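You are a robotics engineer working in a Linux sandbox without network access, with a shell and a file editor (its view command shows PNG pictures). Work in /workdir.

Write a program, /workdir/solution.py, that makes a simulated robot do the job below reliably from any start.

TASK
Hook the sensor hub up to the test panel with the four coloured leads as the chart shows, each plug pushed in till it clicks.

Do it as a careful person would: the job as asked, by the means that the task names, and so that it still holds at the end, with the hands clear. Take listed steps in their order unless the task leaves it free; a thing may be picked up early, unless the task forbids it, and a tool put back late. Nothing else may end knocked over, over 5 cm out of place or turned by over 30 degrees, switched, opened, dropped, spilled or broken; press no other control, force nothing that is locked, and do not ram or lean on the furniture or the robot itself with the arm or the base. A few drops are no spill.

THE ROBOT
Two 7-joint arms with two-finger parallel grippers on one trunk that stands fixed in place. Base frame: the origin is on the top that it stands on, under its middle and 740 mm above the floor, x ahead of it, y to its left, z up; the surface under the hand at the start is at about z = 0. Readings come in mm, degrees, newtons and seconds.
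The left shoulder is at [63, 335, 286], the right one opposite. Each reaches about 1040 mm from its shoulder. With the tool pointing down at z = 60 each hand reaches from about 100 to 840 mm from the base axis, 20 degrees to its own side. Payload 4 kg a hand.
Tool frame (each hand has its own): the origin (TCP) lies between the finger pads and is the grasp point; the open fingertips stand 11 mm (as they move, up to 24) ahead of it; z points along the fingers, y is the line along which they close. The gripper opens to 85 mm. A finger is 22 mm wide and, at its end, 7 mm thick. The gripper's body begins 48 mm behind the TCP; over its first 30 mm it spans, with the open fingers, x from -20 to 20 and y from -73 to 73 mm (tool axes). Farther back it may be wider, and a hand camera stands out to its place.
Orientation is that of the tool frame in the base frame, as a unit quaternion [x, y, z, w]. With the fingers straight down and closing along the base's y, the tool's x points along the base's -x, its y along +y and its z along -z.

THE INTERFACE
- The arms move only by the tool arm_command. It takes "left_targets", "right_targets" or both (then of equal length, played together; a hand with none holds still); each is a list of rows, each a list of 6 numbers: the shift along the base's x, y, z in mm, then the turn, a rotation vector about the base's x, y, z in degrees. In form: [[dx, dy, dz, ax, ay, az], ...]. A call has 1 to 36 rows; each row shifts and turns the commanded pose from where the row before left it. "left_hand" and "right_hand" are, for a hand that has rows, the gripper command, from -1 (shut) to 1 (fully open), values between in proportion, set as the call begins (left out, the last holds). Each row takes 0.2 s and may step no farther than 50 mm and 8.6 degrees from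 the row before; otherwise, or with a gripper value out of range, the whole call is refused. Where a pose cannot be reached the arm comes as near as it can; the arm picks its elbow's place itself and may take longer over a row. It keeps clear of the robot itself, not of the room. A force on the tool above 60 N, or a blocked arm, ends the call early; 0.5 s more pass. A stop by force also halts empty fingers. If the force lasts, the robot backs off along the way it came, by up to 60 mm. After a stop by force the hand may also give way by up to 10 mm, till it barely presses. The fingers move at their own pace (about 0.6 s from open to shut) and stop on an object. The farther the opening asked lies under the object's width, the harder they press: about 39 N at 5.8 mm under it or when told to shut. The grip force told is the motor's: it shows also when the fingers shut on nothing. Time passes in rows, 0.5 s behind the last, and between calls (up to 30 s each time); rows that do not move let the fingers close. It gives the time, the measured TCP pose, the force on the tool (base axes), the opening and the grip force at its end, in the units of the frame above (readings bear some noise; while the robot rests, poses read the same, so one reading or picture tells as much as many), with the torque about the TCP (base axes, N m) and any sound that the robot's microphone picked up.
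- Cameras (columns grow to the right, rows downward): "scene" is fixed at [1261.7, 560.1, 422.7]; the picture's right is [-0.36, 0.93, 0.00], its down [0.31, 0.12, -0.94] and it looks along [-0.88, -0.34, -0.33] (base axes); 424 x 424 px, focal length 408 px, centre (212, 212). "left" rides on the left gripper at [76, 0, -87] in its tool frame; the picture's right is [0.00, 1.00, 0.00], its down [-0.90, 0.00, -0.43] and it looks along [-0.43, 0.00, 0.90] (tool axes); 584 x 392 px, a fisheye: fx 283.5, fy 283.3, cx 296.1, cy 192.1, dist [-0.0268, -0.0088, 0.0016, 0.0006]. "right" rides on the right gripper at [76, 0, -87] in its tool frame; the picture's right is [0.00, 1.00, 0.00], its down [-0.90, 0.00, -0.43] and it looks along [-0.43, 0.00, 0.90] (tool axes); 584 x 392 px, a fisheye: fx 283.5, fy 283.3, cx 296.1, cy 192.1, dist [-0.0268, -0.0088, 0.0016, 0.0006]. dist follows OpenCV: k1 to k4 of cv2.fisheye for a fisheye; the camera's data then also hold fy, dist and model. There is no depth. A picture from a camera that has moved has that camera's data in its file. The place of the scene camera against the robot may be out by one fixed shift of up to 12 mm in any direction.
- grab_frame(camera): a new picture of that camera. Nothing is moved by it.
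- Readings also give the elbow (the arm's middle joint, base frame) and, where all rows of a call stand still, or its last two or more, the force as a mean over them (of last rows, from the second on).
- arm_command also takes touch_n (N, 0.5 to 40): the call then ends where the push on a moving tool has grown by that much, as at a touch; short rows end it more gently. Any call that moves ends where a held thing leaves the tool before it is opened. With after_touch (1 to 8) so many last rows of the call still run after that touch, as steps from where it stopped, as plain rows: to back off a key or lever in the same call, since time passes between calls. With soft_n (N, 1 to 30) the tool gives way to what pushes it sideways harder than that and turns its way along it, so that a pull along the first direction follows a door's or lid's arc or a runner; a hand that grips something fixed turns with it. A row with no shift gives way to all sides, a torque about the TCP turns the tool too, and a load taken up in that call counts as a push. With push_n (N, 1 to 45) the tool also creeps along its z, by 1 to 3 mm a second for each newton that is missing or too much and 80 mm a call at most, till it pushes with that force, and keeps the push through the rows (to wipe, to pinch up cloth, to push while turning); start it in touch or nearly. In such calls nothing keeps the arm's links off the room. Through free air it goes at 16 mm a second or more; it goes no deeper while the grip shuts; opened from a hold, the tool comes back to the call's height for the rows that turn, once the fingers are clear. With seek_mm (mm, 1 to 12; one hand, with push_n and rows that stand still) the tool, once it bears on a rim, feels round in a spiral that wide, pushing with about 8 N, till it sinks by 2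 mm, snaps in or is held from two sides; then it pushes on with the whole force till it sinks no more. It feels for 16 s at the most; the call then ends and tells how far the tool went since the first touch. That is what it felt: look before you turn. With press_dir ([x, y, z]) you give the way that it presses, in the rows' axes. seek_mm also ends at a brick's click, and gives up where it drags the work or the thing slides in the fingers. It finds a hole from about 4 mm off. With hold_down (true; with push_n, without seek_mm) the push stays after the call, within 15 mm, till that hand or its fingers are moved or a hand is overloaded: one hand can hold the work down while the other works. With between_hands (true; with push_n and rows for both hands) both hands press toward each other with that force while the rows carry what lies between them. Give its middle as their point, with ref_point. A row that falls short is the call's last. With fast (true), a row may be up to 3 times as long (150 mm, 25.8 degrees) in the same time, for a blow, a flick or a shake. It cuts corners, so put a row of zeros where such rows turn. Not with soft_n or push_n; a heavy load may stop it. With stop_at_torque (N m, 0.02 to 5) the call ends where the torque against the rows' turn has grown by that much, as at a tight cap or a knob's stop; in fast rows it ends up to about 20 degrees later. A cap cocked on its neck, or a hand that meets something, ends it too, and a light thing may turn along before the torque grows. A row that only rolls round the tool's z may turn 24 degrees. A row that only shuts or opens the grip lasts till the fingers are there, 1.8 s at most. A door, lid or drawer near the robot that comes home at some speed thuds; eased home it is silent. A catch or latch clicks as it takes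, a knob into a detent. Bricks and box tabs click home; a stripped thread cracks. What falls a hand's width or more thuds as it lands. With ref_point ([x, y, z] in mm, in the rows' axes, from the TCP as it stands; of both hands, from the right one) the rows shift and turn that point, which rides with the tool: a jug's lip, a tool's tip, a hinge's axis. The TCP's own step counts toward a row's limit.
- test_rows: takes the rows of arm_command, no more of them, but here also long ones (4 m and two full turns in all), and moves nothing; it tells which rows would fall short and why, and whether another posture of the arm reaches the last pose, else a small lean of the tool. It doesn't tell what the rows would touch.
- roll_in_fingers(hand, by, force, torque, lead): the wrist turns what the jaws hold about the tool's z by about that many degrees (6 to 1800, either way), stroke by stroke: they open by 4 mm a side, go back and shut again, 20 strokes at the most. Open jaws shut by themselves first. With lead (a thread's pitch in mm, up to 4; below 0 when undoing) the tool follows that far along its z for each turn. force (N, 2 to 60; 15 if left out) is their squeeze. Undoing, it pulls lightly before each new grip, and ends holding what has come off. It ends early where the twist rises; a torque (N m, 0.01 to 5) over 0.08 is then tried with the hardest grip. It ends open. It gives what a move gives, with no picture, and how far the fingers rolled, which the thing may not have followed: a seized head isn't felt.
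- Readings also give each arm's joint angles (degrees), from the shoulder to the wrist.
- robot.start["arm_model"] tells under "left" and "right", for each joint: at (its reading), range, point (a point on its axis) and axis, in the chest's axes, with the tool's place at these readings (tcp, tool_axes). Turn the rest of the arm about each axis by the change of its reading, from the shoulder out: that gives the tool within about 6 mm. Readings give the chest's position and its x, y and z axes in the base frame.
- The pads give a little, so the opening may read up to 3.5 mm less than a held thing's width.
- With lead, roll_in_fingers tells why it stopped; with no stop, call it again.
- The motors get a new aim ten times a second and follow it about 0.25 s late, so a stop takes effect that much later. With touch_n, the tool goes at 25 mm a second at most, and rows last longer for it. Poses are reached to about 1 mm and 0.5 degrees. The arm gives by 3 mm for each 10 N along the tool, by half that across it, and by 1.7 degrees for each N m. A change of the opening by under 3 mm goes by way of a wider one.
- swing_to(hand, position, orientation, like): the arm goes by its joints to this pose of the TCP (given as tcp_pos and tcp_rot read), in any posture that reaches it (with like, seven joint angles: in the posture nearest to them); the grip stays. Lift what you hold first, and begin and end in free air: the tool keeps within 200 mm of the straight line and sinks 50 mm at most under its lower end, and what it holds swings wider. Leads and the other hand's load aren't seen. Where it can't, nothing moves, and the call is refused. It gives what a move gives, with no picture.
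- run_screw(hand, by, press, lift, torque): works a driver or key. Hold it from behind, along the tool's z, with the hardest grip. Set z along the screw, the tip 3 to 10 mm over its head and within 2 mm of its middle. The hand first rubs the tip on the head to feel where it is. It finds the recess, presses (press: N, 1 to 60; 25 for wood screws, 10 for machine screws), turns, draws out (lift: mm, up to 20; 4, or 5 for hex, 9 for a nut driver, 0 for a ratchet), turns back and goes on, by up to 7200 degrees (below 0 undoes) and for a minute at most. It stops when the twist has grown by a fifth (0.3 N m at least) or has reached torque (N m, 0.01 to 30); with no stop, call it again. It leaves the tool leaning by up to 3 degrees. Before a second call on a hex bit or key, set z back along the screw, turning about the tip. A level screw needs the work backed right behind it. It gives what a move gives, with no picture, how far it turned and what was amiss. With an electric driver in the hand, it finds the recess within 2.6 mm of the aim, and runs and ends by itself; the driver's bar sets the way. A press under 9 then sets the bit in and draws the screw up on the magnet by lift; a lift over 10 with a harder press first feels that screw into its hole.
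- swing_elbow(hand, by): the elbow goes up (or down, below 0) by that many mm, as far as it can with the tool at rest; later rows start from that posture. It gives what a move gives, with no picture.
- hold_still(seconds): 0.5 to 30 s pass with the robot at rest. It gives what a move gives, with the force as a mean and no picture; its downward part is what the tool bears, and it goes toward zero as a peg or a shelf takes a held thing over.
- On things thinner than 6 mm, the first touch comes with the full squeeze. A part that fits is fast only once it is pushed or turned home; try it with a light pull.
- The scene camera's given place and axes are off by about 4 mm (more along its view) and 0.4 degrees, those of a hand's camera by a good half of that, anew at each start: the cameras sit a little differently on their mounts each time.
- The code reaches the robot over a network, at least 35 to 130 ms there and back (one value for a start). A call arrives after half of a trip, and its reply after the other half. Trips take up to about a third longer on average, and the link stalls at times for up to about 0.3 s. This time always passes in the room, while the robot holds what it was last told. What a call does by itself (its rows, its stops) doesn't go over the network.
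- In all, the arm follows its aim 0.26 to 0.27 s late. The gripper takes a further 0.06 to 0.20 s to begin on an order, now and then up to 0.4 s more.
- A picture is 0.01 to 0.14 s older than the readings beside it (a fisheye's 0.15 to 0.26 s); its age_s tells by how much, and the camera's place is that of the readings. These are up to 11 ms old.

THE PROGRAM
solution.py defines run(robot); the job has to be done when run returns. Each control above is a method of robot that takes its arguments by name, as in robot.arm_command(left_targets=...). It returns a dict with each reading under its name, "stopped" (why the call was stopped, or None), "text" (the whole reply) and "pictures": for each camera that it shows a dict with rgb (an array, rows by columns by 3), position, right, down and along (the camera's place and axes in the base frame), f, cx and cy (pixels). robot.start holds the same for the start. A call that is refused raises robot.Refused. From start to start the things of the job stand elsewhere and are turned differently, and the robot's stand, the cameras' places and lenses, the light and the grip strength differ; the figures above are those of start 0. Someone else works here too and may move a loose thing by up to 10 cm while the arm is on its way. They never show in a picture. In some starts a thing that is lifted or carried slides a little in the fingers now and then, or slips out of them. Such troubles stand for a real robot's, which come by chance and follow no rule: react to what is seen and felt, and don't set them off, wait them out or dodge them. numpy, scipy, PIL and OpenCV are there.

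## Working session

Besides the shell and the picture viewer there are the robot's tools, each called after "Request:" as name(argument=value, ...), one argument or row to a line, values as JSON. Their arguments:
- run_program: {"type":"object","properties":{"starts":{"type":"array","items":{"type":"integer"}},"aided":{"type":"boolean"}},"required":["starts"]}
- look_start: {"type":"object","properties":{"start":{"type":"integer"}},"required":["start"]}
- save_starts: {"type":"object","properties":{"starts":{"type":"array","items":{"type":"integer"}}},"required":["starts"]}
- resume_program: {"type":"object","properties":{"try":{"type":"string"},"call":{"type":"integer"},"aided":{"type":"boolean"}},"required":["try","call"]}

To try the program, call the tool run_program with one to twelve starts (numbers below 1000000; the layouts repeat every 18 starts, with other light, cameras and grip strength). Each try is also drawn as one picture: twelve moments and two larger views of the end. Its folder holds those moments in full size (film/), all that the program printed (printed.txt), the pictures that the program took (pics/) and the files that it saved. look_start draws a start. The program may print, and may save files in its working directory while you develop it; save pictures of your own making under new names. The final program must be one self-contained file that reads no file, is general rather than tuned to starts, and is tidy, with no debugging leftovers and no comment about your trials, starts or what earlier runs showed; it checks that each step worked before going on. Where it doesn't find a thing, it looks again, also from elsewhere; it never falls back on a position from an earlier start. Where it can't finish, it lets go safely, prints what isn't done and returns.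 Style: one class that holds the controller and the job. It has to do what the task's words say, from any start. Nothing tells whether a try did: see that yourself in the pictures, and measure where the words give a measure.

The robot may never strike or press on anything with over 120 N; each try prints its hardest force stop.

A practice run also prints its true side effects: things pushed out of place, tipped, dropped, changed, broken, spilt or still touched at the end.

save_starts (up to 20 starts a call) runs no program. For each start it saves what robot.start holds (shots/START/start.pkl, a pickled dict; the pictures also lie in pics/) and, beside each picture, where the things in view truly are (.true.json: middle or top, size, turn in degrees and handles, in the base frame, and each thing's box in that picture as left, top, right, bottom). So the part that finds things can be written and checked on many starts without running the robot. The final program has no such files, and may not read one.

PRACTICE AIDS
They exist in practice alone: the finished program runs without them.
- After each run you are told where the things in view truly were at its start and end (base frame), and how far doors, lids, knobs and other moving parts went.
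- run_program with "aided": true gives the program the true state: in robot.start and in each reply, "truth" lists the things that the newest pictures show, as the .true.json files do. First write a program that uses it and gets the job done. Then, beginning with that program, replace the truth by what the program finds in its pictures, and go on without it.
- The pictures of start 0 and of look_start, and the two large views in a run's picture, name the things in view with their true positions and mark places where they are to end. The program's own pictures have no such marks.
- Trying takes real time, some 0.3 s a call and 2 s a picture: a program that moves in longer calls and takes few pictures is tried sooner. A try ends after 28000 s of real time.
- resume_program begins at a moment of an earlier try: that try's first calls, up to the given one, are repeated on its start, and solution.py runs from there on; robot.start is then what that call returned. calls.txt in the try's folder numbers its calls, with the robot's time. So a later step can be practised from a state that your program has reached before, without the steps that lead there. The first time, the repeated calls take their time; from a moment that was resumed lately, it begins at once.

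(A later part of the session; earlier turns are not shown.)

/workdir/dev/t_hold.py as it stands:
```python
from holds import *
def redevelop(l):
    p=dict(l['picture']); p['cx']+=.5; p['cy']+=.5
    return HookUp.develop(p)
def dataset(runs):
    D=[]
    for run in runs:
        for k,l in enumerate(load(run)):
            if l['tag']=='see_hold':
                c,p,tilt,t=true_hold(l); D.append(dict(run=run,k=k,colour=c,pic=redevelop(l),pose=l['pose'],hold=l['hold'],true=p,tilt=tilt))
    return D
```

```bash
cd /workdir && cat src/50_leads.py src/60_plan.py
```

```text
    # ---------------------------------------------------------------- the leads

    def lead_pixels(self, picture, colour):
        return self.coloured(picture, HUES[colour], 0.42 if colour in ("yellow", "orange") else 0.27, 0.08)

    @staticmethod
    def plug_outline(picture, directions, point, axis):
        """For each ray, how far it is within a plug's coloured part (in pixels), and where along the plug it passes."""
        offset = point - picture["position"]
        stations = np.arange(-44.0, 10.0, 1.0)
        centres = offset + stations[:, None] * axis
        misses = np.sqrt(np.maximum((centres ** 2).sum(-1) - (directions @ centres.T) ** 2, 0))
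        inside = (np.interp(stations, PLUG_STATIONS, PLUG_RADII) - misses).max(-1)
        slant = directions @ axis
        sine = np.sqrt(1 - slant ** 2)
        along = (slant * (directions @ offset) - offset @ axis) / sine ** 2
        aside = np.cross(directions, axis) @ offset / sine
        surface = along - np.sqrt(np.maximum(PLUG_RADIUS ** 2 - aside ** 2, 0)) * slant / sine
        return np.minimum(inside, -surface * sine) * picture["f"] / length(offset), along, aside

    def fit_plug(self, picture, colour, place, guesses, stiffness):
        """Fit a plug's outline to the picture. place turns numbers into the plug's point and axis; the best of
        the guesses is refined and held near by the stiffness. Gives the numbers, and the share that matches."""
        own = self.lead_pixels(picture, colour)
        point, _ = place(guesses[0])
        column, row = project(picture, point).astype(int)
        reach = int(58 * picture["f"] / length(point - picture["position"]))
        window = np.s_[max(row - reach, 0):max(row + reach, 1), max(column - reach, 0):max(column + reach, 1)]
        if own[window].sum() < 12:
            return guesses[0], 0.0
        chroma = (picture["chroma"] * ndimage.binary_dilation(own, iterations=2))[window]
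        cover = np.clip(chroma / np.maximum(0.9 * ndimage.maximum_filter(chroma, 5), 0.1), 0, 1)
        hidden = np.any([self.lead_pixels(picture, other)[window] for other in HUES if other != colour], 0)
        usable = ~ndimage.binary_dilation(hidden)
        pixels = np.moveaxis(np.indices(own.shape)[::-1], 0, -1)[window]
        directions, cover = rays(picture, pixels[usable]), cover[usable]

        def near(numbers, every=1):
            _, along, aside = self.plug_outline(picture, directions[::every], *place(numbers))
            return np.flatnonzero((along > -41) & (along < 18) & (abs(aside) < 12)) * every

        def drawn(numbers, chosen):
            return 0.5 + 0.5 * np.tanh(self.plug_outline(picture, directions[chosen], *place(numbers))[0])

        def match(numbers, every=1):
            chosen = near(numbers, every)
            model = drawn(numbers, chosen)
            return np.minimum(model, cover[chosen]).sum() / (np.maximum(model, cover[chosen]).sum() + 1e-6)

        guess = numbers = max(guesses, key=lambda g: match(g, len(cover) // 1500 + 1))
        for _ in range(2):
            chosen = near(numbers)
            numbers = optimize.least_squares(lambda x: np.r_[drawn(x, chosen) - cover[chosen], (x - guess) * stiffness],
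                                             numbers, max_nfev=15, xtol=1e-4).x
        return numbers, match(numbers)

    def see_leads(self, picture):
        """Per colour, the loose plugs that the picture shows on the table and the points of the cable."""
        bench = self.bench()
        open_view = np.ones(picture["grey"].shape, np.uint8)
        for socket in self.sockets:
            if socket["filled"]:
                mouth, way = self.mouth(socket)
                for point in mouth - np.arange(10, 56, 4)[:, None] * way:
                    radius = 11 * picture["f"] / length(point - picture["position"])
                    cv2.circle(open_view, tuple(project(picture, point).astype(int)), int(radius), 0, -1)
        leads = {}
        for colour in HUES:
            own = self.lead_pixels(picture, colour)
            patches, _ = ndimage.label(own, np.ones((3, 3)))
            own &= (np.bincount(patches.ravel()) >= 14)[patches] & (open_view > 0)
            pixels = np.argwhere(own)[:, ::-1]
            points = at_height(picture, pixels, CABLE_RADIUS + 0.5)
            right, out, _ = self.box_frame(bench, points).T
            sight = points - picture["position"]
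            keep = (out > -80) & (out < 520) & (abs(right) < 620) & (length(sight) < -2.4 * sight[:, 2])
            keep &= self.gap_to_fixtures(points) > 0
            own[tuple(pixels[~keep].T[::-1])] = False
            _, cell, size = np.unique(points[keep, :2] // 3, axis=0, return_inverse=True, return_counts=True)
            cable = np.array([np.bincount(cell.ravel(), values) / size for values in points[keep].T]).T
            leads[colour] = {"plugs": self.find_plugs(picture, colour, own), "cable": cable.reshape(-1, 3)}
        return leads

    def find_plugs(self, picture, colour, own):
        """Plugs at the thick places of a lead."""
        crossing = np.any([self.lead_pixels(picture, other) for other in HUES if other != colour], 0)
        bridged = ndimage.binary_closing(own, np.ones((3, 3)), int(900 / picture["position"][2]) + 1) & ndimage.binary_dilation(crossing)
        depth = cv2.distanceTransform((own | bridged).astype(np.uint8), cv2.DIST_L2, cv2.DIST_MASK_PRECISE)
        pixels = np.argwhere(depth > 1.9)
        points = at_height(picture, pixels[:, ::-1], PLUG_RADIUS)
        widths = (2 * depth[tuple(pixels.T)] - 1) * length(points - picture["position"]) / picture["f"]
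        plugs = []
        for _ in range(5):
            if not len(widths) or widths.max() < 11:
                break
            around = length(points - points[widths.argmax()]) < 14
            middle = points[around & (widths > 0.75 * widths.max())].mean(0)
            guesses = [np.r_[(middle + 11 * unit(heading))[:2], heading] for heading in np.arange(0.0, 360.0, 20.0)]
            (x, y, heading), match = self.fit_plug(picture, colour, lambda g: (np.r_[g[:2], PLUG_RADIUS], unit(g[2])), guesses, 0.01)
            point = np.array([x, y, PLUG_RADIUS])
            if match > 0.78 and all(length(point - plug["point"]) > 18 for plug in plugs):
                plugs.append({"colour": colour, "point": point, "heading": heading, "match": match,
                              "range": length(point - picture["position"])})
            apart = length(points - middle) > 19
            points, widths = points[apart], widths[apart]
        return plugs

    def look_at_leads(self, skip):
        """Look down on each half of the bench; skip leaves out so many of the best places to look from."""
        bench = self.bench()
        self.leads = {colour: {"plugs": [], "cable": np.zeros((0, 3))} for colour in HUES}
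        working = min(HANDS, key=self.parked)
        first = 1 if self.box_frame(bench, self.pose(working)[:3])[0] > 0 else -1
        for side in (first, -first):
            points = self.lattice(bench, side * np.array([30, 230, 430]), (20, 170, 330), (PLUG_RADIUS,))
            places = self.lattice(bench, side * np.arange(110, 331, 40), range(80, 301, 40), (300, 360))
            for picture in self.views(points, UP, places, 1, skip):
                for colour, seen in self.see_leads(picture).items():
                    lead = self.leads[colour]
                    lead["plugs"] += seen["plugs"]
                    lead["cable"] = np.r_[lead["cable"], seen["cable"][side * self.box_frame(bench, seen["cable"])[:, 0] > 0]]
        for colour, lead in self.leads.items():
            plugs = []
            for plug in sorted(lead["plugs"], key=lambda plug: plug["range"] / 3000 - plug["match"]):
                if all(length(plug["point"] - other["point"]) > 35 for other in plugs):
                    plugs.append(plug)
            lead["plugs"] = plugs[:len(self.open_sockets(colour))]

    def trace(self, colour):
        """Evenly spaced points along a lead, from one end of what was seen of it to the other."""
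        points = self.leads[colour]["cable"]
        if len(points) < 30:
            return None
        tree = cKDTree(points)
        links = csgraph.minimum_spanning_tree(tree.sparse_distance_matrix(tree, 130.0))
        _, parts = csgraph.connected_components(links, directed=False)
        path = [np.flatnonzero(parts == np.bincount(parts).argmax())[0]]
        for _ in range(2):
            distances, previous = csgraph.dijkstra(links, directed=False, indices=path[0], return_predecessors=True)
            path = [np.where(np.isfinite(distances), distances, -1).argmax()]
        while previous[path[-1]] >= 0:
            path.append(previous[path[-1]])
        line = ndimage.gaussian_filter1d(points[path], 2.5, axis=0, mode="nearest")
        along = np.r_[0, np.cumsum(length(np.diff(line, axis=0)))]
        return np.array([np.interp(np.arange(0, along[-1], TRACE_STEP), along, values) for values in line.T]).T

    # ---------------------------------------------------------------- choosing the next step

    def open_sockets(self, colour):
        """The empty sockets that take a colour, from left to right."""
        sockets = [socket for socket in self.sockets if socket["colour"] == colour and not socket["filled"]]
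        return sorted(sockets, key=self.side_of)

    def side_of(self, socket):
        return np.sign(self.box_frame(self.bench(), self.mouth(socket)[0])[0])

    def socket_for(self, plug):
        """The socket that a plug goes into: while there are two, the one on its own side of the lead."""
        offset = plug["point"] - np.r_[self.leads[plug["colour"]]["cable"], [plug["point"] - unit(plug["heading"])]].mean(0)
        return self.open_sockets(plug["colour"])[-1 if offset @ unit(self.bench()["heading"] - 90) > 0 else 0]

    @staticmethod
    def other_leads(colour, leads):
        """Points on the other leads' cables, and points along their plugs' axes."""
        others = [lead for other, lead in leads.items() if other != colour]
        plugs = [plug["point"] + along * unit(plug["heading"]) for lead in others for plug in lead["plugs"]
                 for along in range(-20, 21, 5)]
        return np.concatenate([lead["cable"] for lead in others]), np.reshape(plugs, (-1, 3))

    def crowding(self, thing, point, heading, leads):
        """Whether another cable lies where the fingers would shut, and whether they can't get at the thing at all."""
        cables, plugs = self.other_leads(thing["colour"], leads)
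        frame = np.array([unit(heading), unit(heading + 90)]).T
        sweep = np.array([FINGER_WIDTH / 2 + 2, GRASP_OPENING / 2 + FINGER_THICKNESS + 2])
        crowded = (abs((cables - point) @ frame) < sweep).all(1).sum() > 1
        covered = (abs((cables - thing["point"]) @ frame) < (24, 4)).all(1).sum() > 1
        return crowded, covered or (abs((plugs - point) @ frame) < sweep + PLUG_RADIUS).all(1).any()

    @staticmethod
    def grasp_pose(point, heading, pitch, gap):
        """The pose with the fingers on either side of the point, their tips that far over the table."""
        pose = np.r_[point, heading, pitch, 0.0]
        way = tool_axes(pose)[:, 2]
        height = gap - FINGER_TIP * way[2] + FINGER_WIDTH / 2 * length(way[:2])
        pose[:3] += way * (height - point[2]) / way[2]
        return pose

    def strain(self, hand, poses):
        """A cost for poses near the arm's limits or near things; infinite for those out of the question."""
        reach, gap = self.reach_margin(hand, poses).min(), self.clearance(hand, poses, GRASP_OPENING, False).min()
        if reach < 3 or gap < 4:
            return np.inf
        return np.clip((25 - self.reach_margin(hand, poses, 0.0).min()) / 25, 0, 2) + max(12 - gap, 0) / 8

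    def grasps(self, thing, leads):
        """Ways to take hold of a plug, or of a cable at a point, from either side, each with its cost."""
        plug = "match" in thing
        for slide, skew in ((-10, 0), (-3, 0), (-15, 0)) if plug else ((0, 0), (0, 35), (0, -35)):
            point = thing["point"] + slide * unit(thing["heading"])
            crowded, blocked = self.crowding(thing, point, thing["heading"] + skew, leads)
            if crowded and not plug:
                continue
            gap = OVER_CABLES if crowded else ON_TABLE
            for hand, reverse, pitch in itertools.product(HANDS, (0, 180), (0, 15, -15)):
                for pose in self.windings(hand, self.grasp_pose(point, thing["heading"] + skew + reverse, pitch, gap)):
                    cost = (self.strain(hand, np.array([pose, at_level(pose, HOVER)])) + 3.5 * crowded + 8 * blocked
                            + 0.3 * (plug and slide != -10) + abs(skew) / 50 + abs(pitch) / 20 + reverse / 600
                            + 0.4 * self.parked(hand) + self.past_failures(hand, pose))
                    if np.isfinite(cost):
                        yield {"cost": cost, "thing": thing, "hand": hand, "pose": pose, "gap": gap, "blocked": blocked}

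    def past_failures(self, hand, pose):
        """A cost for grasping where, and more for grasping as, it came to nothing before."""
        return sum(2.5 + 2.5 * (failure["hand"] == hand and abs(failure["pose"][3] - pose[3]) < 45)
                   for failure in self.failures if length(failure["pose"][:2] - pose[:2]) < 35)

    @staticmethod
    def hold_on(plug, pose):
        """How a plug on the table sits in fingers that shut on it at the pose."""
        axes = tool_axes(pose)
        point, axis = (plug["point"] - pose[:3]) @ axes, unit(plug["heading"]) @ axes
        return np.array([point[0], point[2], np.degrees(np.arctan2(axis[2], -axis[0]))])

    def before(self, socket, hold, heading, distance):
        """The pose, of about that heading, in which a held plug points at the socket with its nose that far off."""
        mouth, way = self.mouth(socket)
        pose = np.r_[mouth, heading + nearest_turn(2 * (heading_of(way) - heading)) / 2, nearest_turn(2 * hold[2]) / 2, 0.0]
        pose[:3] -= (distance + NOSE_END) * way + tool_axes(pose) @ self.in_tool(hold)[0]
        return pose

    def insertions(self, plug, socket, leads):
        """Ways to bring a plug into its socket, turning it so that the lead makes no loop, each with its cost."""
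        turn = nearest_turn(self.boxes[socket["box"]]["heading"] - plug["heading"], 90 * self.side_of(socket))
        right, out, _ = self.box_frame(self.bench(), plug["point"])
        for grasp in self.grasps(plug, leads):
            hand, heading, hold = grasp["hand"], grasp["pose"][3] + turn, self.hold_on(plug, grasp["pose"])
            poses = np.array([self.before(socket, hold, heading, distance) for distance in (30, -8)])
            cost = grasp["cost"] + self.strain(hand, poses) + abs(right) / 300 + out / 1000
            if np.isfinite(cost):
                yield dict(grasp, cost=cost, socket=socket, goal=at_level(poses[0], CARRY))

    def roominess(self, socket, points):
        """How well a plug would lie at the points, up to 1: clear of things, and in reach of an arm that gets to the socket."""
        def reach(hand, places):
            poses = np.c_[places, heading_of(places - self.shoulder[hand]) + 180, np.zeros((len(places), 2))]
            return self.reach_margin(hand, poses)

        mouth, way = self.mouth(socket)
        reaches = [reach(hand, points + 20 * UP) for hand in HANDS if reach(hand, np.array([mouth - 30 * way]))[0] > 0]
        others = np.concatenate([*self.other_leads(socket["colour"], self.leads), [mouth]])
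        right, out, _ = self.box_frame(self.bench(), points).T
        return np.min([np.max(reaches, 0) / 60, (self.gap_to_fixtures(points + 60 * UP) - 40) / 80, (out - 30) / 60,
                       (330 - out) / 60, (460 - abs(right)) / 60, 0.2 + cKDTree(others).query(points)[0] / 55,
                       np.ones(len(points))], 0)

    def pulls(self, socket):
        """Ways to pull the end of a lead that is meant for the socket to a better place, each with its cost."""
        colour, line = socket["colour"], self.trace(socket["colour"])
        if line is None or len(line) < 8:
            return
        anchors = [self.mouth(other) for other in self.sockets if other["colour"] == colour and other["filled"]]
        anchors = [mouth - 50 * way for mouth, way in anchors]
        outward = length(line - anchors[0]) if anchors else self.side_of(socket) * self.box_frame(self.bench(), line)[:, 0]
        line = line if outward[0] > outward[-1] else line[::-1]
        things = [(0.0, plug) for plug in self.leads[colour]["plugs"] if length(plug["point"] - line[0]) < 40]
        seen, headings = cKDTree(self.leads[colour]["cable"]).query(line)[0] < 4, heading_of(np.gradient(line, axis=0))
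        things += [(k * TRACE_STEP, {"colour": colour, "point": line[k], "heading": headings[k]})
                   for k in range(4, len(line) - (7 if anchors else 4)) if seen[k - 1:k + 2].all()]
        shifts = np.concatenate([distance * unit(np.arange(0.0, 360.0, 22.5)) for distance in (60, 100, 150, 210)])
        for along, thing in things:
            grasp = min(self.grasps(thing, self.leads), key=lambda option: option["cost"], default=None)
            if grasp is None:
                continue
            tail, places = (line[0] - thing["point"]) * (along > 0), thing["point"] + shifts
            trailing = places + tail
            for share in np.linspace(0, 1, 12) if along else ():
                offset = (trailing if share else trailing - shifts) - (thing["point"] + share * shifts)
                trailing = thing["point"] + share * shifts + offset * np.minimum(length(tail) / length(offset), 1)[:, None]
            stiffness = 1 / (1 + (along / 70) ** 2)
            room = stiffness * self.roominess(socket, places + tail) + (1 - stiffness) * self.roominess(socket, trailing)
            costs = grasp["cost"] + 6 * (1 - room) + length(shifts) / 200 + along / 150
            for anchor in anchors:
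                costs[length(places - anchor) > max(LEAD_LENGTH - along - 100, length(thing["point"] - anchor))] = np.inf
            out = self.box_frame(self.bench(), places)[:, 1]
            costs[(out < 50) | (out > 300)] = np.inf
            for k in np.argsort(costs)[:12]:
                goal = grasp["pose"] + np.r_[shifts[k], 0, 0, 0]
                cost = costs[k] + self.strain(grasp["hand"], np.array([goal, at_level(goal, HOVER)]))
                if np.isfinite(cost):
                    yield dict(grasp, cost=cost, goal=goal)

    def cheapest_insertion(self):
        options = [option for lead in self.leads.values() for plug in lead["plugs"]
                   for option in self.insertions(plug, self.socket_for(plug), self.leads)]
        return min(options, key=lambda option: option["cost"], default={"cost": np.inf})

    def cheapest_pull(self):
        options = [option for socket in self.sockets if not socket["filled"] for option in self.pulls(socket)]
        return min(options, key=lambda option: option["cost"], default={"cost": np.inf})
```

```bash
cd /workdir && cat src/70_work.py src/90_run.py dev/tail.py dev/build.sh /tmp/ef.py
```

```text
    # ---------------------------------------------------------------- handling a lead

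    def come_down(self, hand, pose, beyond):
        """Lower the hand to the pose and that much farther, unless it touches first; gives the height left to the pose."""
        above = at_level(pose, pose[2] + 19)
        if self.move(hand, above) and not self.move(hand, above, at_level(pose, pose[2] - beyond), stride=3.0, touch_n=3.0):
            self.command(hand, [[0, 0, 1.0, 0, 0, 0]])
        return self.pose(hand)[2] - pose[2]

    def pinch(self, grasp):
        """From above it, shut the fingers on a plug or a cable; true if they hold just that."""
        hand, gap = grasp["hand"], grasp["gap"]
        low, high = (12.0, 18.0) if "match" in grasp["thing"] else (0.8, 7.0)
        tips = gap + self.come_down(hand, grasp["pose"], 4.0 if gap == ON_TABLE else 0.0)
        if tips < (7.5 if "match" in grasp["thing"] else 3.0) and low < self.grip(hand, 0.0) < high:
            return True
        self.let_go(hand)
        return False

    def let_go(self, hand):
        """Open the fingers and take them straight up."""
        self.hold[hand] = None
        self.grip(hand, GRASP_OPENING)
        self.move(hand, at_level(self.pose(hand), max(self.pose(hand)[2], CLEAR)))

    def holding(self, hand):
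        return self.opening[hand] == 0 and self.now[hand + "_opening"] > 0.8

    def lay_down(self, hand):
        """Put what the hand holds on the table, some way before the boxes, and let go."""
        if self.holding(hand):
            pose, bench = self.pose(hand), self.bench()
            out = self.box_frame(bench, pose[:3])[1]
            for distance in (max(150 - out, 0), max(80 - out, 0), 0):
                place = self.grasp_pose(pose[:3] * [1, 1, 0] - distance * unit(bench["heading"]), *pose[3:5], OVER_CABLES)
                way = [at_level(place, pose[2]), place]
                if np.isfinite(self.strain(hand, np.array(way))) and self.can_follow(hand, way):
                    if self.move(hand, way[0]):
                        self.come_down(hand, place, 0.0)
                    break
        self.let_go(hand)

    def pull(self, step):
        """Take a lead by its plug or its cable and pull it to a better place."""
        hand = step["hand"]
        if not self.travel(hand, at_level(step["pose"], HOVER), GRASP_OPENING) or not self.pinch(step):
            return False
        moved = self.follow_route(hand, at_level(step["goal"], 60.0), lowest=60.0)
        if moved:
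            self.come_down(hand, at_level(step["goal"], step["goal"][2] + 4), 0.0)
            self.let_go(hand)
        else:
            self.lay_down(hand)
        return moved

    def hover(self, step):
        """Go over the plug and choose the grasp anew from close by, following the plug if it has moved; gives the step."""
        for _ in range(4):
            hand, plug = step["hand"], step["thing"]
            if not self.travel(hand, at_level(step["pose"], HOVER), GRASP_OPENING):
                break
            seen = self.see_leads(self.photograph(hand))
            near = [other for other in seen[plug["colour"]]["plugs"] if length(other["point"] - plug["point"]) < 130]
            if not near:
                break
            plug = min(near, key=lambda other: length(other["point"] - plug["point"]))
            options = [option for option in self.insertions(plug, step["socket"], seen) if not option["blocked"]]
            if not options:
                break
            here = self.pose(hand)
            step = min(options, key=lambda option: option["cost"] + (option["hand"] != hand or abs(option["pose"][3] - here[3]) > 60))
            if step["hand"] == hand and length(step["pose"][:2] - here[:2]) < 25 and abs(step["pose"][3] - here[3]) < 25:
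                way = self.route(hand, step["goal"], step["pose"], CARRY)
                if way and self.can_follow(hand, [step["pose"], *way, step["goal"] + np.r_[40 * self.mouth(step["socket"])[1] - 25 * UP, 0, 0, 0]]):
                    return step
                break
        self.failures.append(step)
        return None

    def see_hold(self, hand, colour):
        """Measure how the plug sits in the fingers; false if it isn't there as it should be."""
        picture, pose, hold = self.photograph(hand), self.pose(hand), self.hold[hand]
        axes = tool_axes(pose)

        def place(numbers):
            point, axis = self.in_tool(numbers)
            return pose[:3] + axes @ (point + [0, numbers[3], 0]), axes @ axis

        guesses = [np.r_[hold + [shift, 0, 0], 0] for shift in (0, -4, 4, -8, 8, -12, 12)]
        numbers, match = self.fit_plug(picture, colour, place, guesses, 0.05)
        self.hold[hand] = np.r_[numbers[0], hold[1:]]
        return match > 0.8

    def push_in(self, hand, socket, heading):
        """Set the held plug's nose before the socket and push it in; true if it clicked home."""
        mouth, way = self.mouth(socket)
        near = self.before(socket, self.hold[hand], heading, 5.0)
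        if not (self.move(hand, self.before(socket, self.hold[hand], heading, 14.0)) and self.move(hand, near, stride=5.0)):
            return False
        reply = self.command(hand, [[0.0] * 6] * 3, push_n=20.0, seek_mm=5.0, press_dir=way.tolist())
        depth = (self.pose(hand)[:3] - near[:3]) @ way - 5.0
        return "snap" in str(reply.get("heard")) and depth > 6.0

    def plug_in(self, step):
        """Pick up a plug, carry it to its socket and push it in till it clicks."""
        step = self.hover(step)
        if step is None:
            return False
        hand, socket = step["hand"], step["socket"]
        if self.pinch(step):
            self.hold[hand] = self.hold_on(step["thing"], self.pose(hand))
            for _ in range(3):
                if not (self.follow_route(hand, step["goal"], lowest=CARRY) and self.see_hold(hand, socket["colour"])):
                    break
                if self.push_in(hand, socket, step["goal"][3]):
                    socket["filled"] = True
                    self.let_go(hand)
                    return True
                if not self.holding(hand):
                    break
                self.move(hand, at_level(step["goal"], self.pose(hand)[2]), stride=5.0, touch_n=8.0)
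            self.lay_down(hand)
        self.failures.append(step)
        return False

    # ---------------------------------------------------------------- the job

    def inspect(self):
        """Look whether each socket holds a plug of its colour, all the way in; any that doesn't counts as empty."""
        for index, box in enumerate(self.boxes):
            doubtful = [socket for socket in self.sockets if socket["box"] == index]
            places = self.lattice(box, range(-100, 101, 25), (80, 110, 140), (200, 230, 260))
            for picture in self.views(self.lattice(box, (-85, 0, 85), (5, 60), (SOCKET_Z,)), UP, places):
                doubtful = [socket for socket in doubtful if not self.sits_home(picture, socket)]
                if not doubtful:
                    break
            for socket in doubtful:
                socket["filled"] = False

    def sits_home(self, picture, socket):
        mouth, way = self.mouth(socket)
        aside = np.cross(way, UP)
        (gap, _), match = self.fit_plug(picture, socket["colour"], lambda g: (mouth - (COLLAR_END + g[0]) * way + g[1] * aside, way),
                                        [np.array([gap, 0.0]) for gap in (0, 4, 8)], 0.01)
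        return match > 0.7 and gap < 4

    def work(self):
        """Plug in one end after the other, the handiest first, pulling a lead to a better place where none is handy."""
        self.learn_job()
        fresh, fruitless = False, 0
        for _ in range(MOST_STEPS):
            if all(socket["filled"] for socket in self.sockets):
                self.inspect()
                if all(socket["filled"] for socket in self.sockets):
                    return
            step = self.cheapest_insertion()
            if step["cost"] > CHEAP:
                self.look_at_leads(fruitless % 4)
                step = self.cheapest_insertion()
            if step["cost"] > DEAR:
                step = min(step, self.cheapest_pull(), key=lambda option: option["cost"] + (DEAR - 2) * ("socket" not in option))
            if "socket" in step and self.plug_in(step):
                print(f"{step['thing']['colour']} clicked into the {BOX_NAMES[step['socket']['box']]}")
                self.leads[step["thing"]["colour"]] = {"plugs": [], "cable": np.zeros((0, 3))}
                self.failures, fruitless = [], 0
                continue
            if "socket" not in step and np.isfinite(step["cost"]) and not self.pull(step):
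                self.failures.append(step)
            self.leads, fruitless = {}, fruitless + 1

    def finish(self):
        """Let go, take the hands clear and tell how the job stands."""
        for hand in HANDS:
            if self.opening[hand] == 0:
                self.lay_down(hand)
        for hand in sorted(HANDS, key=self.parked):
            self.park(hand)
        missing = [f"{socket['colour']} into the {BOX_NAMES[socket['box']]}" for socket in self.sockets if not socket["filled"]]
        if not self.sockets:
            print("not done: no lead is plugged in")
        else:
            print("not done: " + ", ".join(missing) if missing else "done: all four leads are plugged in at both ends")


def run(robot):
    job = HookUp(robot)
    try:
        job.work()
    except (RuntimeError, robot.Refused) as trouble:
        print("giving up:", trouble)
    job.finish()


def run(robot):
    import pickle, time, traceback
    job = HookUp(robot)
    out = open("log.txt", "w")
    class Proxy:
        truth, calls = None, 0
        def __getattr__(s, k):
            if k in ("arm_command", "hold_still", "test_rows"): s.calls += 1
            return getattr(robot, k)
        def grab_frame(s, **k):
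            s.calls += 1; r = robot.grab_frame(**k); s.truth = r.get("truth"); return r
    job.robot = Proxy()
    def fmt(v):
        if isinstance(v, np.ndarray): return str(v.round(1).tolist()) if v.size < 10 else f"<{v.shape}>"
        if isinstance(v, (float, np.floating)): return f"{v:.2f}"
            if "rgb" in v: return "<pic>"
            return "{" + " ".join(f"{k}:{fmt(x)}" for k, x in v.items() if k not in ("range", "filled")) + "}"
        if isinstance(v, (list, tuple)): return "(" + ",".join(fmt(x) for x in v[:8]) + ")"
        return "fn" if callable(v) else str(v)
    def note(*a):
        out.write(f"{job.now['time']:6.1f} #{job.robot.calls} " + " ".join(fmt(x) for x in a) + "\n"); out.flush()
    def wrap(name, args=True, result=True, only=lambda r: True, extra=lambda *a: ""):
        f = getattr(job, name)
        def g(*a, **k):
            t = time.process_time(); r = f(*a, **k)
            if only(r): note(name, *(a if args else ()), "->", r if result else "", extra(*a), f"cpu{time.process_time() - t:.0f}" if time.process_time() - t > 3 else "")
            return r
        setattr(job, name, g)
    pics = []
    ph = job.photograph
    def photo(hand):
        p = ph(hand)
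        import sys
        caller = sys._getframe(1).f_code.co_name
        if caller == "views": caller = sys._getframe(2).f_code.co_name
        pics.append(dict(tag=caller, hand=hand, picture={k: p[k] for k in p if k not in ("grey", "chroma", "hue", "saturation")}, pose=job.pose(hand), time=job.now["time"],
                         boxes=list(job.boxes), sockets=[dict(s) for s in job.sockets], hold=job.hold[hand], truth=job.robot.truth, call=job.robot.calls))
        note("PIC", len(pics) - 1, caller, hand, job.pose(hand))
        return p
    job.photograph = photo
    fp = job.fit_plug
    def fit(*a):
        r = fp(*a)
        import sys
        if sys._getframe(1).f_code.co_name != "find_plugs": note("  fit", a[1], a[3][0], r)
        return r
    job.fit_plug = fit
    cmd = job.command
    def command(hand, rows, opening=None, **o):
        r = cmd(hand, rows, opening, **o)
        more = {k: r[k] for k in r if k in ("heard",) or "first touch" in k}
        if more or o.get("push_n") or (r["stopped"] and "as was asked" not in r["stopped"]):
            note("  CMD", hand, job.pose(hand), str(r["stopped"])[:90], more, r[hand + "_contact_force"], r[hand + "_opening"])
        return r
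    job.command = command
    wrap("cheapest_insertion"); wrap("cheapest_pull"); wrap("hover", False); wrap("come_down", False)
    wrap("pinch", False, extra=lambda g: job.now[g["hand"] + "_opening"]); wrap("push_in", False, extra=lambda h, s, _: (job.pose(h) - job.before(s, job.hold[h], _, 0)))
    wrap("lay_down"); wrap("pull", False); wrap("plug_in", False)
    wrap("can_follow", only=lambda r: not r); wrap("route", only=lambda r: r is None); wrap("arrived", only=lambda r: not r, extra=lambda h, *a: job.pose(h))
    wrap("look_at_leads", extra=lambda *a: " | ".join(c[0] + str(len(l["cable"])) + " " + " ".join(f"{job.box_frame(job.bench(), p['point'])[:2].round().tolist()}/{nearest_turn(p['heading'] - job.bench()['heading']):.0f}/{p['match']:.2f}" for p in l["plugs"]) for c, l in job.leads.items()))
    try:
        try:
            job.work()
        except (RuntimeError, robot.Refused) as trouble:
            print("giving up:", trouble)
        job.finish()
        note("END")
    finally:
        pickle.dump(pics, open("log.pkl", "wb"))
#!/bin/bash
# build.sh [tail file]
cd /workdir; cat src/[0-8]*.py ${1:-src/90_run.py} > solution.py; python3 -m py_compile solution.py && wc -l solution.py
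import sys; sys.path.insert(0,'/workdir/dev')
from t_hold import *
D=dataset(sys.argv[1:] or ['010_start14','010_start0'])
def arc(along,r,a,sg=1):
    f=np.radians(np.linspace(-a,a,10)); return np.c_[np.full(10,along),r*np.sin(f),sg*r*np.cos(f)]
def line(a,b): return np.linspace((*a,0),(*b,0),12)[1:-1]
def both(e): return [e*[1,-1,1],e[::-1]]
def outlines(m,rev):
    r0,r1,s1,s2,r2,b,ca,nr,nt=m
    col=both(line((-32,r0),(s1,r1)))+both(line((s1,r1),(s2,r2)))+[arc(b,8,55)]*2
    if rev: oth=[e[::-1] for e in both(line((18,nr),(24,nr)))+[arc(nt,3.8,60,-1)]]
    else: oth=[arc(ca,7.4,30)]
    return np.array(col),np.array(oth)
def layers(d):
    p=d['pic']; own=HookUp.coloured(p,HUES[d['colour']],0.12,0.015)
    return np.log(1+4*p['chroma']*own/(p['grey']+0.1)),np.log(p['grey']+0.03)
def contrast(p,layer,pts):
    px=project(p,pts); w=np.gradient(px,axis=-2); n=w[...,::-1]*[1,-1]/length(w)[...,None]
    b=[ndimage.map_coordinates(layer,np.moveaxis(px+s*n,-1,0)[::-1],order=1) for s in (1.,-1.)]
    return np.tanh((b[0]-b[1])/0.8).mean(-1)
def place(d,H,o):
    t=np.radians(H[:,2]); z=0*t; rev=-1 if abs(d['hold'][2])>90 else 1
    a=np.c_[-np.cos(t),z,np.sin(t)]; y=np.tile([0,rev,0],(len(t),1)); up=np.cross(a,y)
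    F=np.stack([a,y,up],1); P=np.c_[H[:,0],H[:,3],H[:,1]]
    return d['pose'][:3]+(P[:,None,None]+np.einsum('ekj,njl->nekl',o,F))@tool_axes(d['pose']).T
def score(d,m,H,per=False):
    v=np.concatenate([contrast(d['pic'],l,place(d,H,o)) for l,o in zip(d['L'],outlines(m,abs(d['hold'][2])>90))],-1)
    return v if per else v.mean(-1)
for d in D:
    d['L']=layers(d); d['T']=np.r_[d['true'][0],d['true'][2],d['hold'][2],d['true'][1]]
good=[d for d in D if abs(d['tilt']-90)<=1]
m=np.array([3.4,4.7,-26.5,-19.5,8,0,14.5,4.2,25])
F=np.array(list(itertools.product(range(-2,3),repeat=4)))
def refine(d,m,h,steps,prior):
    for st in steps:
        H=h+F*st; v=score(d,m,H)-prior(H); h=H[v.argmax()]
    return h
if __name__=='__main__':
  for it in range(3):
    for d in good: d['H']=refine(d,m,d['T'],[np.array([.5,.5,.5,.3]),np.array([.15,.15,.15,.1])],lambda H:0.04*(((H-d['T'])/[1,1,1,3])**2).sum(-1))
    off=np.mean([(d['H']-d['T'])*[-1 if abs(d['hold'][2])>90 else 1,1,-1 if abs(d['hold'][2])>90 else 1,1] for d in good],0)
    print(m.round(2).tolist(),off.round(2),[np.mean([score(d,m,d['H'][None],True)[0] for d in good if (abs(d['hold'][2])>90)==r],0).round(2).tolist() for r in(0,1)])
    m=optimize.minimize(lambda x:-np.mean([score(d,x,d['H'][None])[0] for d in good]),m,method='Nelder-Mead',options={'initial_simplex':m+np.r_[[np.zeros(9)],0.3*np.eye(9)],'xatol':0.03,'maxfev':500}).x
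  G=np.array(list(itertools.product(np.arange(-16,16.1,1.5),np.arange(-18,8.1,1.5),np.arange(-20,21,5.),(0,))))
  import time
  for d in D:
    t=time.time(); h0=np.r_[d['hold'],0]
    if d['k'] in(43,44,39) and d['hold'][0]>0: h0[0]=d['true'][0]
    prior=lambda H:0.03*np.sqrt((((H-h0)/[6,6,8,3])**2).sum(-1))
    H=h0+G; v=score(d,m,H)-prior(H)
    h=max((refine(d,m,H[k],[np.array(s) for s in([.5,.5,1.5,.4],[.3,.3,.8,.2],[.15,.15,.4,.1])],prior) for k in np.argsort(-v)[:5]),key=lambda h:(score(d,m,h[None])-prior(h[None]))[0])
    print(d['k'],d['colour'][0],'R' if abs(h0[2])>90 else ' ','err',(h-d['T']).round(1),'true tilt',d['tilt']-90,'score',score(d,m,h[None]).round(2),round(time.time()-t,1))
```

```bash
cd /workdir && ls runs && ls runs/010_start14 runs/010_start0 && ls runs/010_start14/film && cat dev/holds.py dev/t_hold.py dev/pk.py dev/t_plan.py dev/fake.py dev/lay.py
```

```text
002_start0
003_start0
004_start0
006_start0
007_start13
007_start24
007_start3
008_start13
008_start20
008_start26
008_start27
008_start4
008_start5
009_start13
009_start20
009_start26
010_start0
010_start14
runs/010_start0:
calls.txt
film
film.png
log.pkl
log.txt
pics
printed.txt
solution.py

runs/010_start14:
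calls.txt
film
film.png
log.pkl
log.txt
pics
printed.txt
solution.py
00_0s.png
01_43s.png
02_100s.png
03_146s.png
04_244s.png
05_350s.png
06_543s.png
07_762s.png
08_949s.png
09_1113s.png
10_1384s.png
11_1600s.png
from fake import *
import pickle,glob
def load(run): return pickle.load(open(glob.glob(f'/workdir/runs/{run}/log.pkl')[0],'rb'))
def true_hold(l):
    P=[t for t in l['truth'] or [] if 'plug' in t['name']]
    if not P: return None
    t=min(P,key=lambda t:length(np.array(t['centre'])-l['pose'][:3]))
    return t['name'].split()[0],(np.array(t['centre'])-l['pose'][:3])@tool_axes(l['pose']),t['tilt'],t
if __name__=='__main__':
  for run in sys.argv[1:]:
    for k,l in enumerate(load(run)):
        if l['tag']=='see_hold':
            c,p,tilt,t=true_hold(l); print(k,c,l['hold'].round(1),'true',p.round(1),tilt,t['foot_top_z'],'pitch',l['pose'][4].round())
from holds import *
def redevelop(l):
    p=dict(l['picture']); p['cx']+=.5; p['cy']+=.5
    return HookUp.develop(p)
def dataset(runs):
    D=[]
    for run in runs:
        for k,l in enumerate(load(run)):
            if l['tag']=='see_hold':
                c,p,tilt,t=true_hold(l); D.append(dict(run=run,k=k,colour=c,pic=redevelop(l),pose=l['pose'],hold=l['hold'],true=p,tilt=tilt))
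    return D
# pk.py run tag|indices [crop] : montage of logged pictures
import sys,pickle,glob,cv2,numpy as np
L=pickle.load(open(glob.glob(f'/workdir/runs/{sys.argv[1]}/log.pkl')[0],'rb'))
idx=[int(x) for x in sys.argv[2].split(',')] if sys.argv[2][0].isdigit() else [k for k,l in enumerate(L) if l['tag']==sys.argv[2]]
mode=sys.argv[3] if len(sys.argv)>3 else ''
ims=[]
for k in idx:
    im=L[k]['picture']['rgb'][...,::-1]
    if mode=='hand': im=cv2.resize(im[130:370,241:351],None,fx=1.6,fy=1.6,interpolation=cv2.INTER_CUBIC)
    if mode=='hover': im=cv2.resize(im[60:290,196:396],None,fx=1.5,fy=1.5,interpolation=cv2.INTER_CUBIC)
    im=np.ascontiguousarray(im); cv2.putText(im,str(k),(3,18),0,0.6,(0,0,255),2); ims.append(im)
c=min({'hand':9,'hover':5}.get(mode,3),len(ims))
while len(ims)%c: ims.append(ims[0]*0)
cv2.imwrite('/workdir/v/z.png',np.vstack([np.hstack(ims[i:i+c]) for i in range(0,len(ims),c)]))
from fake import *
import lay,time
CH=['yellow','orange','green','purple','orange','purple','yellow','green']
def setup(n):
    h=make(n); h.boxes=boxes(n); h.sockets=[{"box":k//4,"place":k%4,"colour":c,"filled":False} for k,c in enumerate(CH)]
    P=lay.plugs(n)
    for c in HUES:
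        a,b=[p['point'] for p in P if p['colour']==c]
        h.leads[c]={'plugs':[{'colour':c,'point':x,'heading':float(heading_of(x-y)),'match':.9} for x,y in((a,b),(b,a))],'cable':np.linspace(a,b,190)*[1,1,0]+[0,0,3]}
    return h
if __name__=='__main__':
  for n in range(18):
    h=setup(n); t=time.time(); s=f'{n:2d} {kind(n):2s} '
    for c,l in h.leads.items():
        for p in sorted(l['plugs'],key=lambda p:h.box_frame(h.bench(),p['point'])[0]):
            o=min(h.insertions(p,h.socket_for(p),h.leads),key=lambda o:o['cost'],default=None)
            s+=c[0]+(f" {o['hand'][0]}{'R' if abs(nearest_turn(o['pose'][3]-p['heading']))>90 else ' '}{o['pose'][4]:3.0f} {o['cost']:4.1f}| " if o else ' --------- | ')
    t1=time.time()-t; o=h.cheapest_pull()
    print(s,round(t1,1),round(time.time()-t,1),round(o['cost'],1))
import sys; sys.path.insert(0,'/workdir')
from solution import *
import geo, copy
class Fake:
    class Refused(Exception): pass
    def __init__(s,n):
        s.start=geo.ld(n); s.now={k:copy.deepcopy(v) for k,v in s.start.items() if k!='pictures'}; s.h=None
    def arm_command(s,**k):
        for hand in HANDS:
            rows=k.get(hand+'_targets')
            if not rows: continue
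            assert len(rows)<=36
            for r in rows:
                assert length(np.array(r[:3]))<=50 and length(np.array(r[3:]))<=8.6,r
                s.h.now=s.now; p0=s.h.pose(hand)
                s.now[hand+'_tcp_pos']=list(np.add(s.now[hand+'_tcp_pos'],r[:3]))
                s.now[hand+'_tcp_rot']=list((Rotation.from_rotvec(r[3:],degrees=True)*Rotation.from_quat(s.now[hand+'_tcp_rot'])).as_quat())
                p=s.h.pose(hand); w=s.h.wrist(hand,p)
                s.now[hand+'_joint angles'][6]=(p[3]-heading_of(w)-180)*s.h.wrist_sense[hand]
                s.now[hand+'_elbow']=list(s.h.shoulder[hand]+w*0.5+[0,0,250])
                s.now['time']+=0.2
        s.now['time']+=0.5; return s.now
    def test_rows(s,**k): return {}
    def hold_still(s,seconds): s.now['time']+=1; return s.now
BOX={'A':[((216.4,245.6),135),((391,421.5),135)],'A2':[((287,175),135),((463,351),135)],'B':[((315.6,-147.7),45),((492,-324),45)],'C':[((490.7,323.9),-45),((313,146),-45)]}
def kind(n): return {0:'A',6:'A',1:'A2',8:'A2',10:'A2',17:'A2',5:'C',13:'C'}.get(n%18,'B')
def boxes(n): return [{'middle':np.array([*m,52.]),'heading':float(h)} for m,h in BOX[kind(n)]]
def make(n):
    r=Fake(n); h=HookUp(r); r.h=h; return h
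if __name__=='__main__':
  import time
  for n in (0,1,2,5,12,29):
    h=make(n); t=time.time(); h.photograph=lambda hand:print('  ',hand,h.pose(hand).round(),round(h.now['time']),end='')
    g=boxes(n)[1]; print(n)
    list(h.views(h.lattice(g, range(-330, 331, 110), (3,), (65,)), -unit(g['heading']),h.lattice(g, range(-240, 241, 60), (220, 270, 320), (410,)),1))
    h.boxes=boxes(n)
    for box in h.boxes: list(h.views(h.lattice(box, (-85, 0, 85), (3,), (40, 88)), -unit(box["heading"]), h.lattice(box, range(-100, 101, 25), (130, 155, 180), (150, 180, 210)),1))
    b=h.bench(); pts=np.r_[h.lattice(b,(-280,0,280),(-135,),(45,)),h.lattice(b,(-280,0,280),(-230,),(210,))]
    list(h.views(pts,-unit(b['heading'])*0.87+0.5*UP,h.lattice(b,range(-160,161,40),(20,70,120,170),(290,340,390)),1))
    print(' cpu',round(time.time()-t))
from fake import *
COL={'yellow':(0,210,230),'orange':(0,120,255),'green':(0,170,0),'purple':(180,0,140)}
def plugs(n):
    out=[]
    T=geo.truth(n)
    for t in T:
        if 'plug' in t['name']:
            c=t['name'].split()[0]; p=np.array(t['centre'],float)
            out.append({'colour':c,'point':p,'yaw':t['yaw']})
    return out
if __name__=='__main__':
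  ims=[]
  for n in range(18):
    h=make(n); h.boxes=boxes(n); b=h.bench(); S=0.42
    im=np.full((290,520,3),255,np.uint8)
    def px(p):
        r,o,_=h.box_frame(b,np.array(p,float)); return (int(260+r*S),int(60+o*S))
    for k,bx in enumerate(h.boxes):
        pts=h.lattice(bx,(-96,96),(0,-64),(0,))[[0,1,3,2]]
        cv2.fillPoly(im,[np.array([px(p) for p in pts])],(40,40,40) if k==0 else (200,120,40))
    cv2.circle(im,px((0,0,0)),int(51*S),(100,100,100),-1)
    for hand in HANDS:
        f=h.shoulder[hand]*[1,1,0]; cv2.circle(im,px(f),int(52*S),(150,150,150),-1); cv2.putText(im,hand[0].upper(),px(f),0,0.5,(0,0,255),2)
        cv2.circle(im,px(f),int(265*S),(200,200,255),1); cv2.circle(im,px(f),int(720*S),(200,200,200),1)
    P=plugs(n)
    for q in P:
        u=unit(q['yaw']+90.)
        other=[r for r in P if r['colour']==q['colour'] and r is not q]
        if other: cv2.line(im,px(q['point']),px(other[0]['point']),COL[q['colour']],1)
        cv2.line(im,px(q['point']-26*u),px(q['point']+26*u),COL[q['colour']],6)
    cv2.putText(im,f'{n} {kind(n)} ({len(P)})',(5,20),0,0.6,(0,0,0),2); cv2.rectangle(im,(0,0),(519,289),(0,0,0),1)
    ims.append(im)
  cv2.imwrite('../v/lay.png',np.vstack([np.hstack(ims[i*3:i*3+3]) for i in range(6)]))
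```

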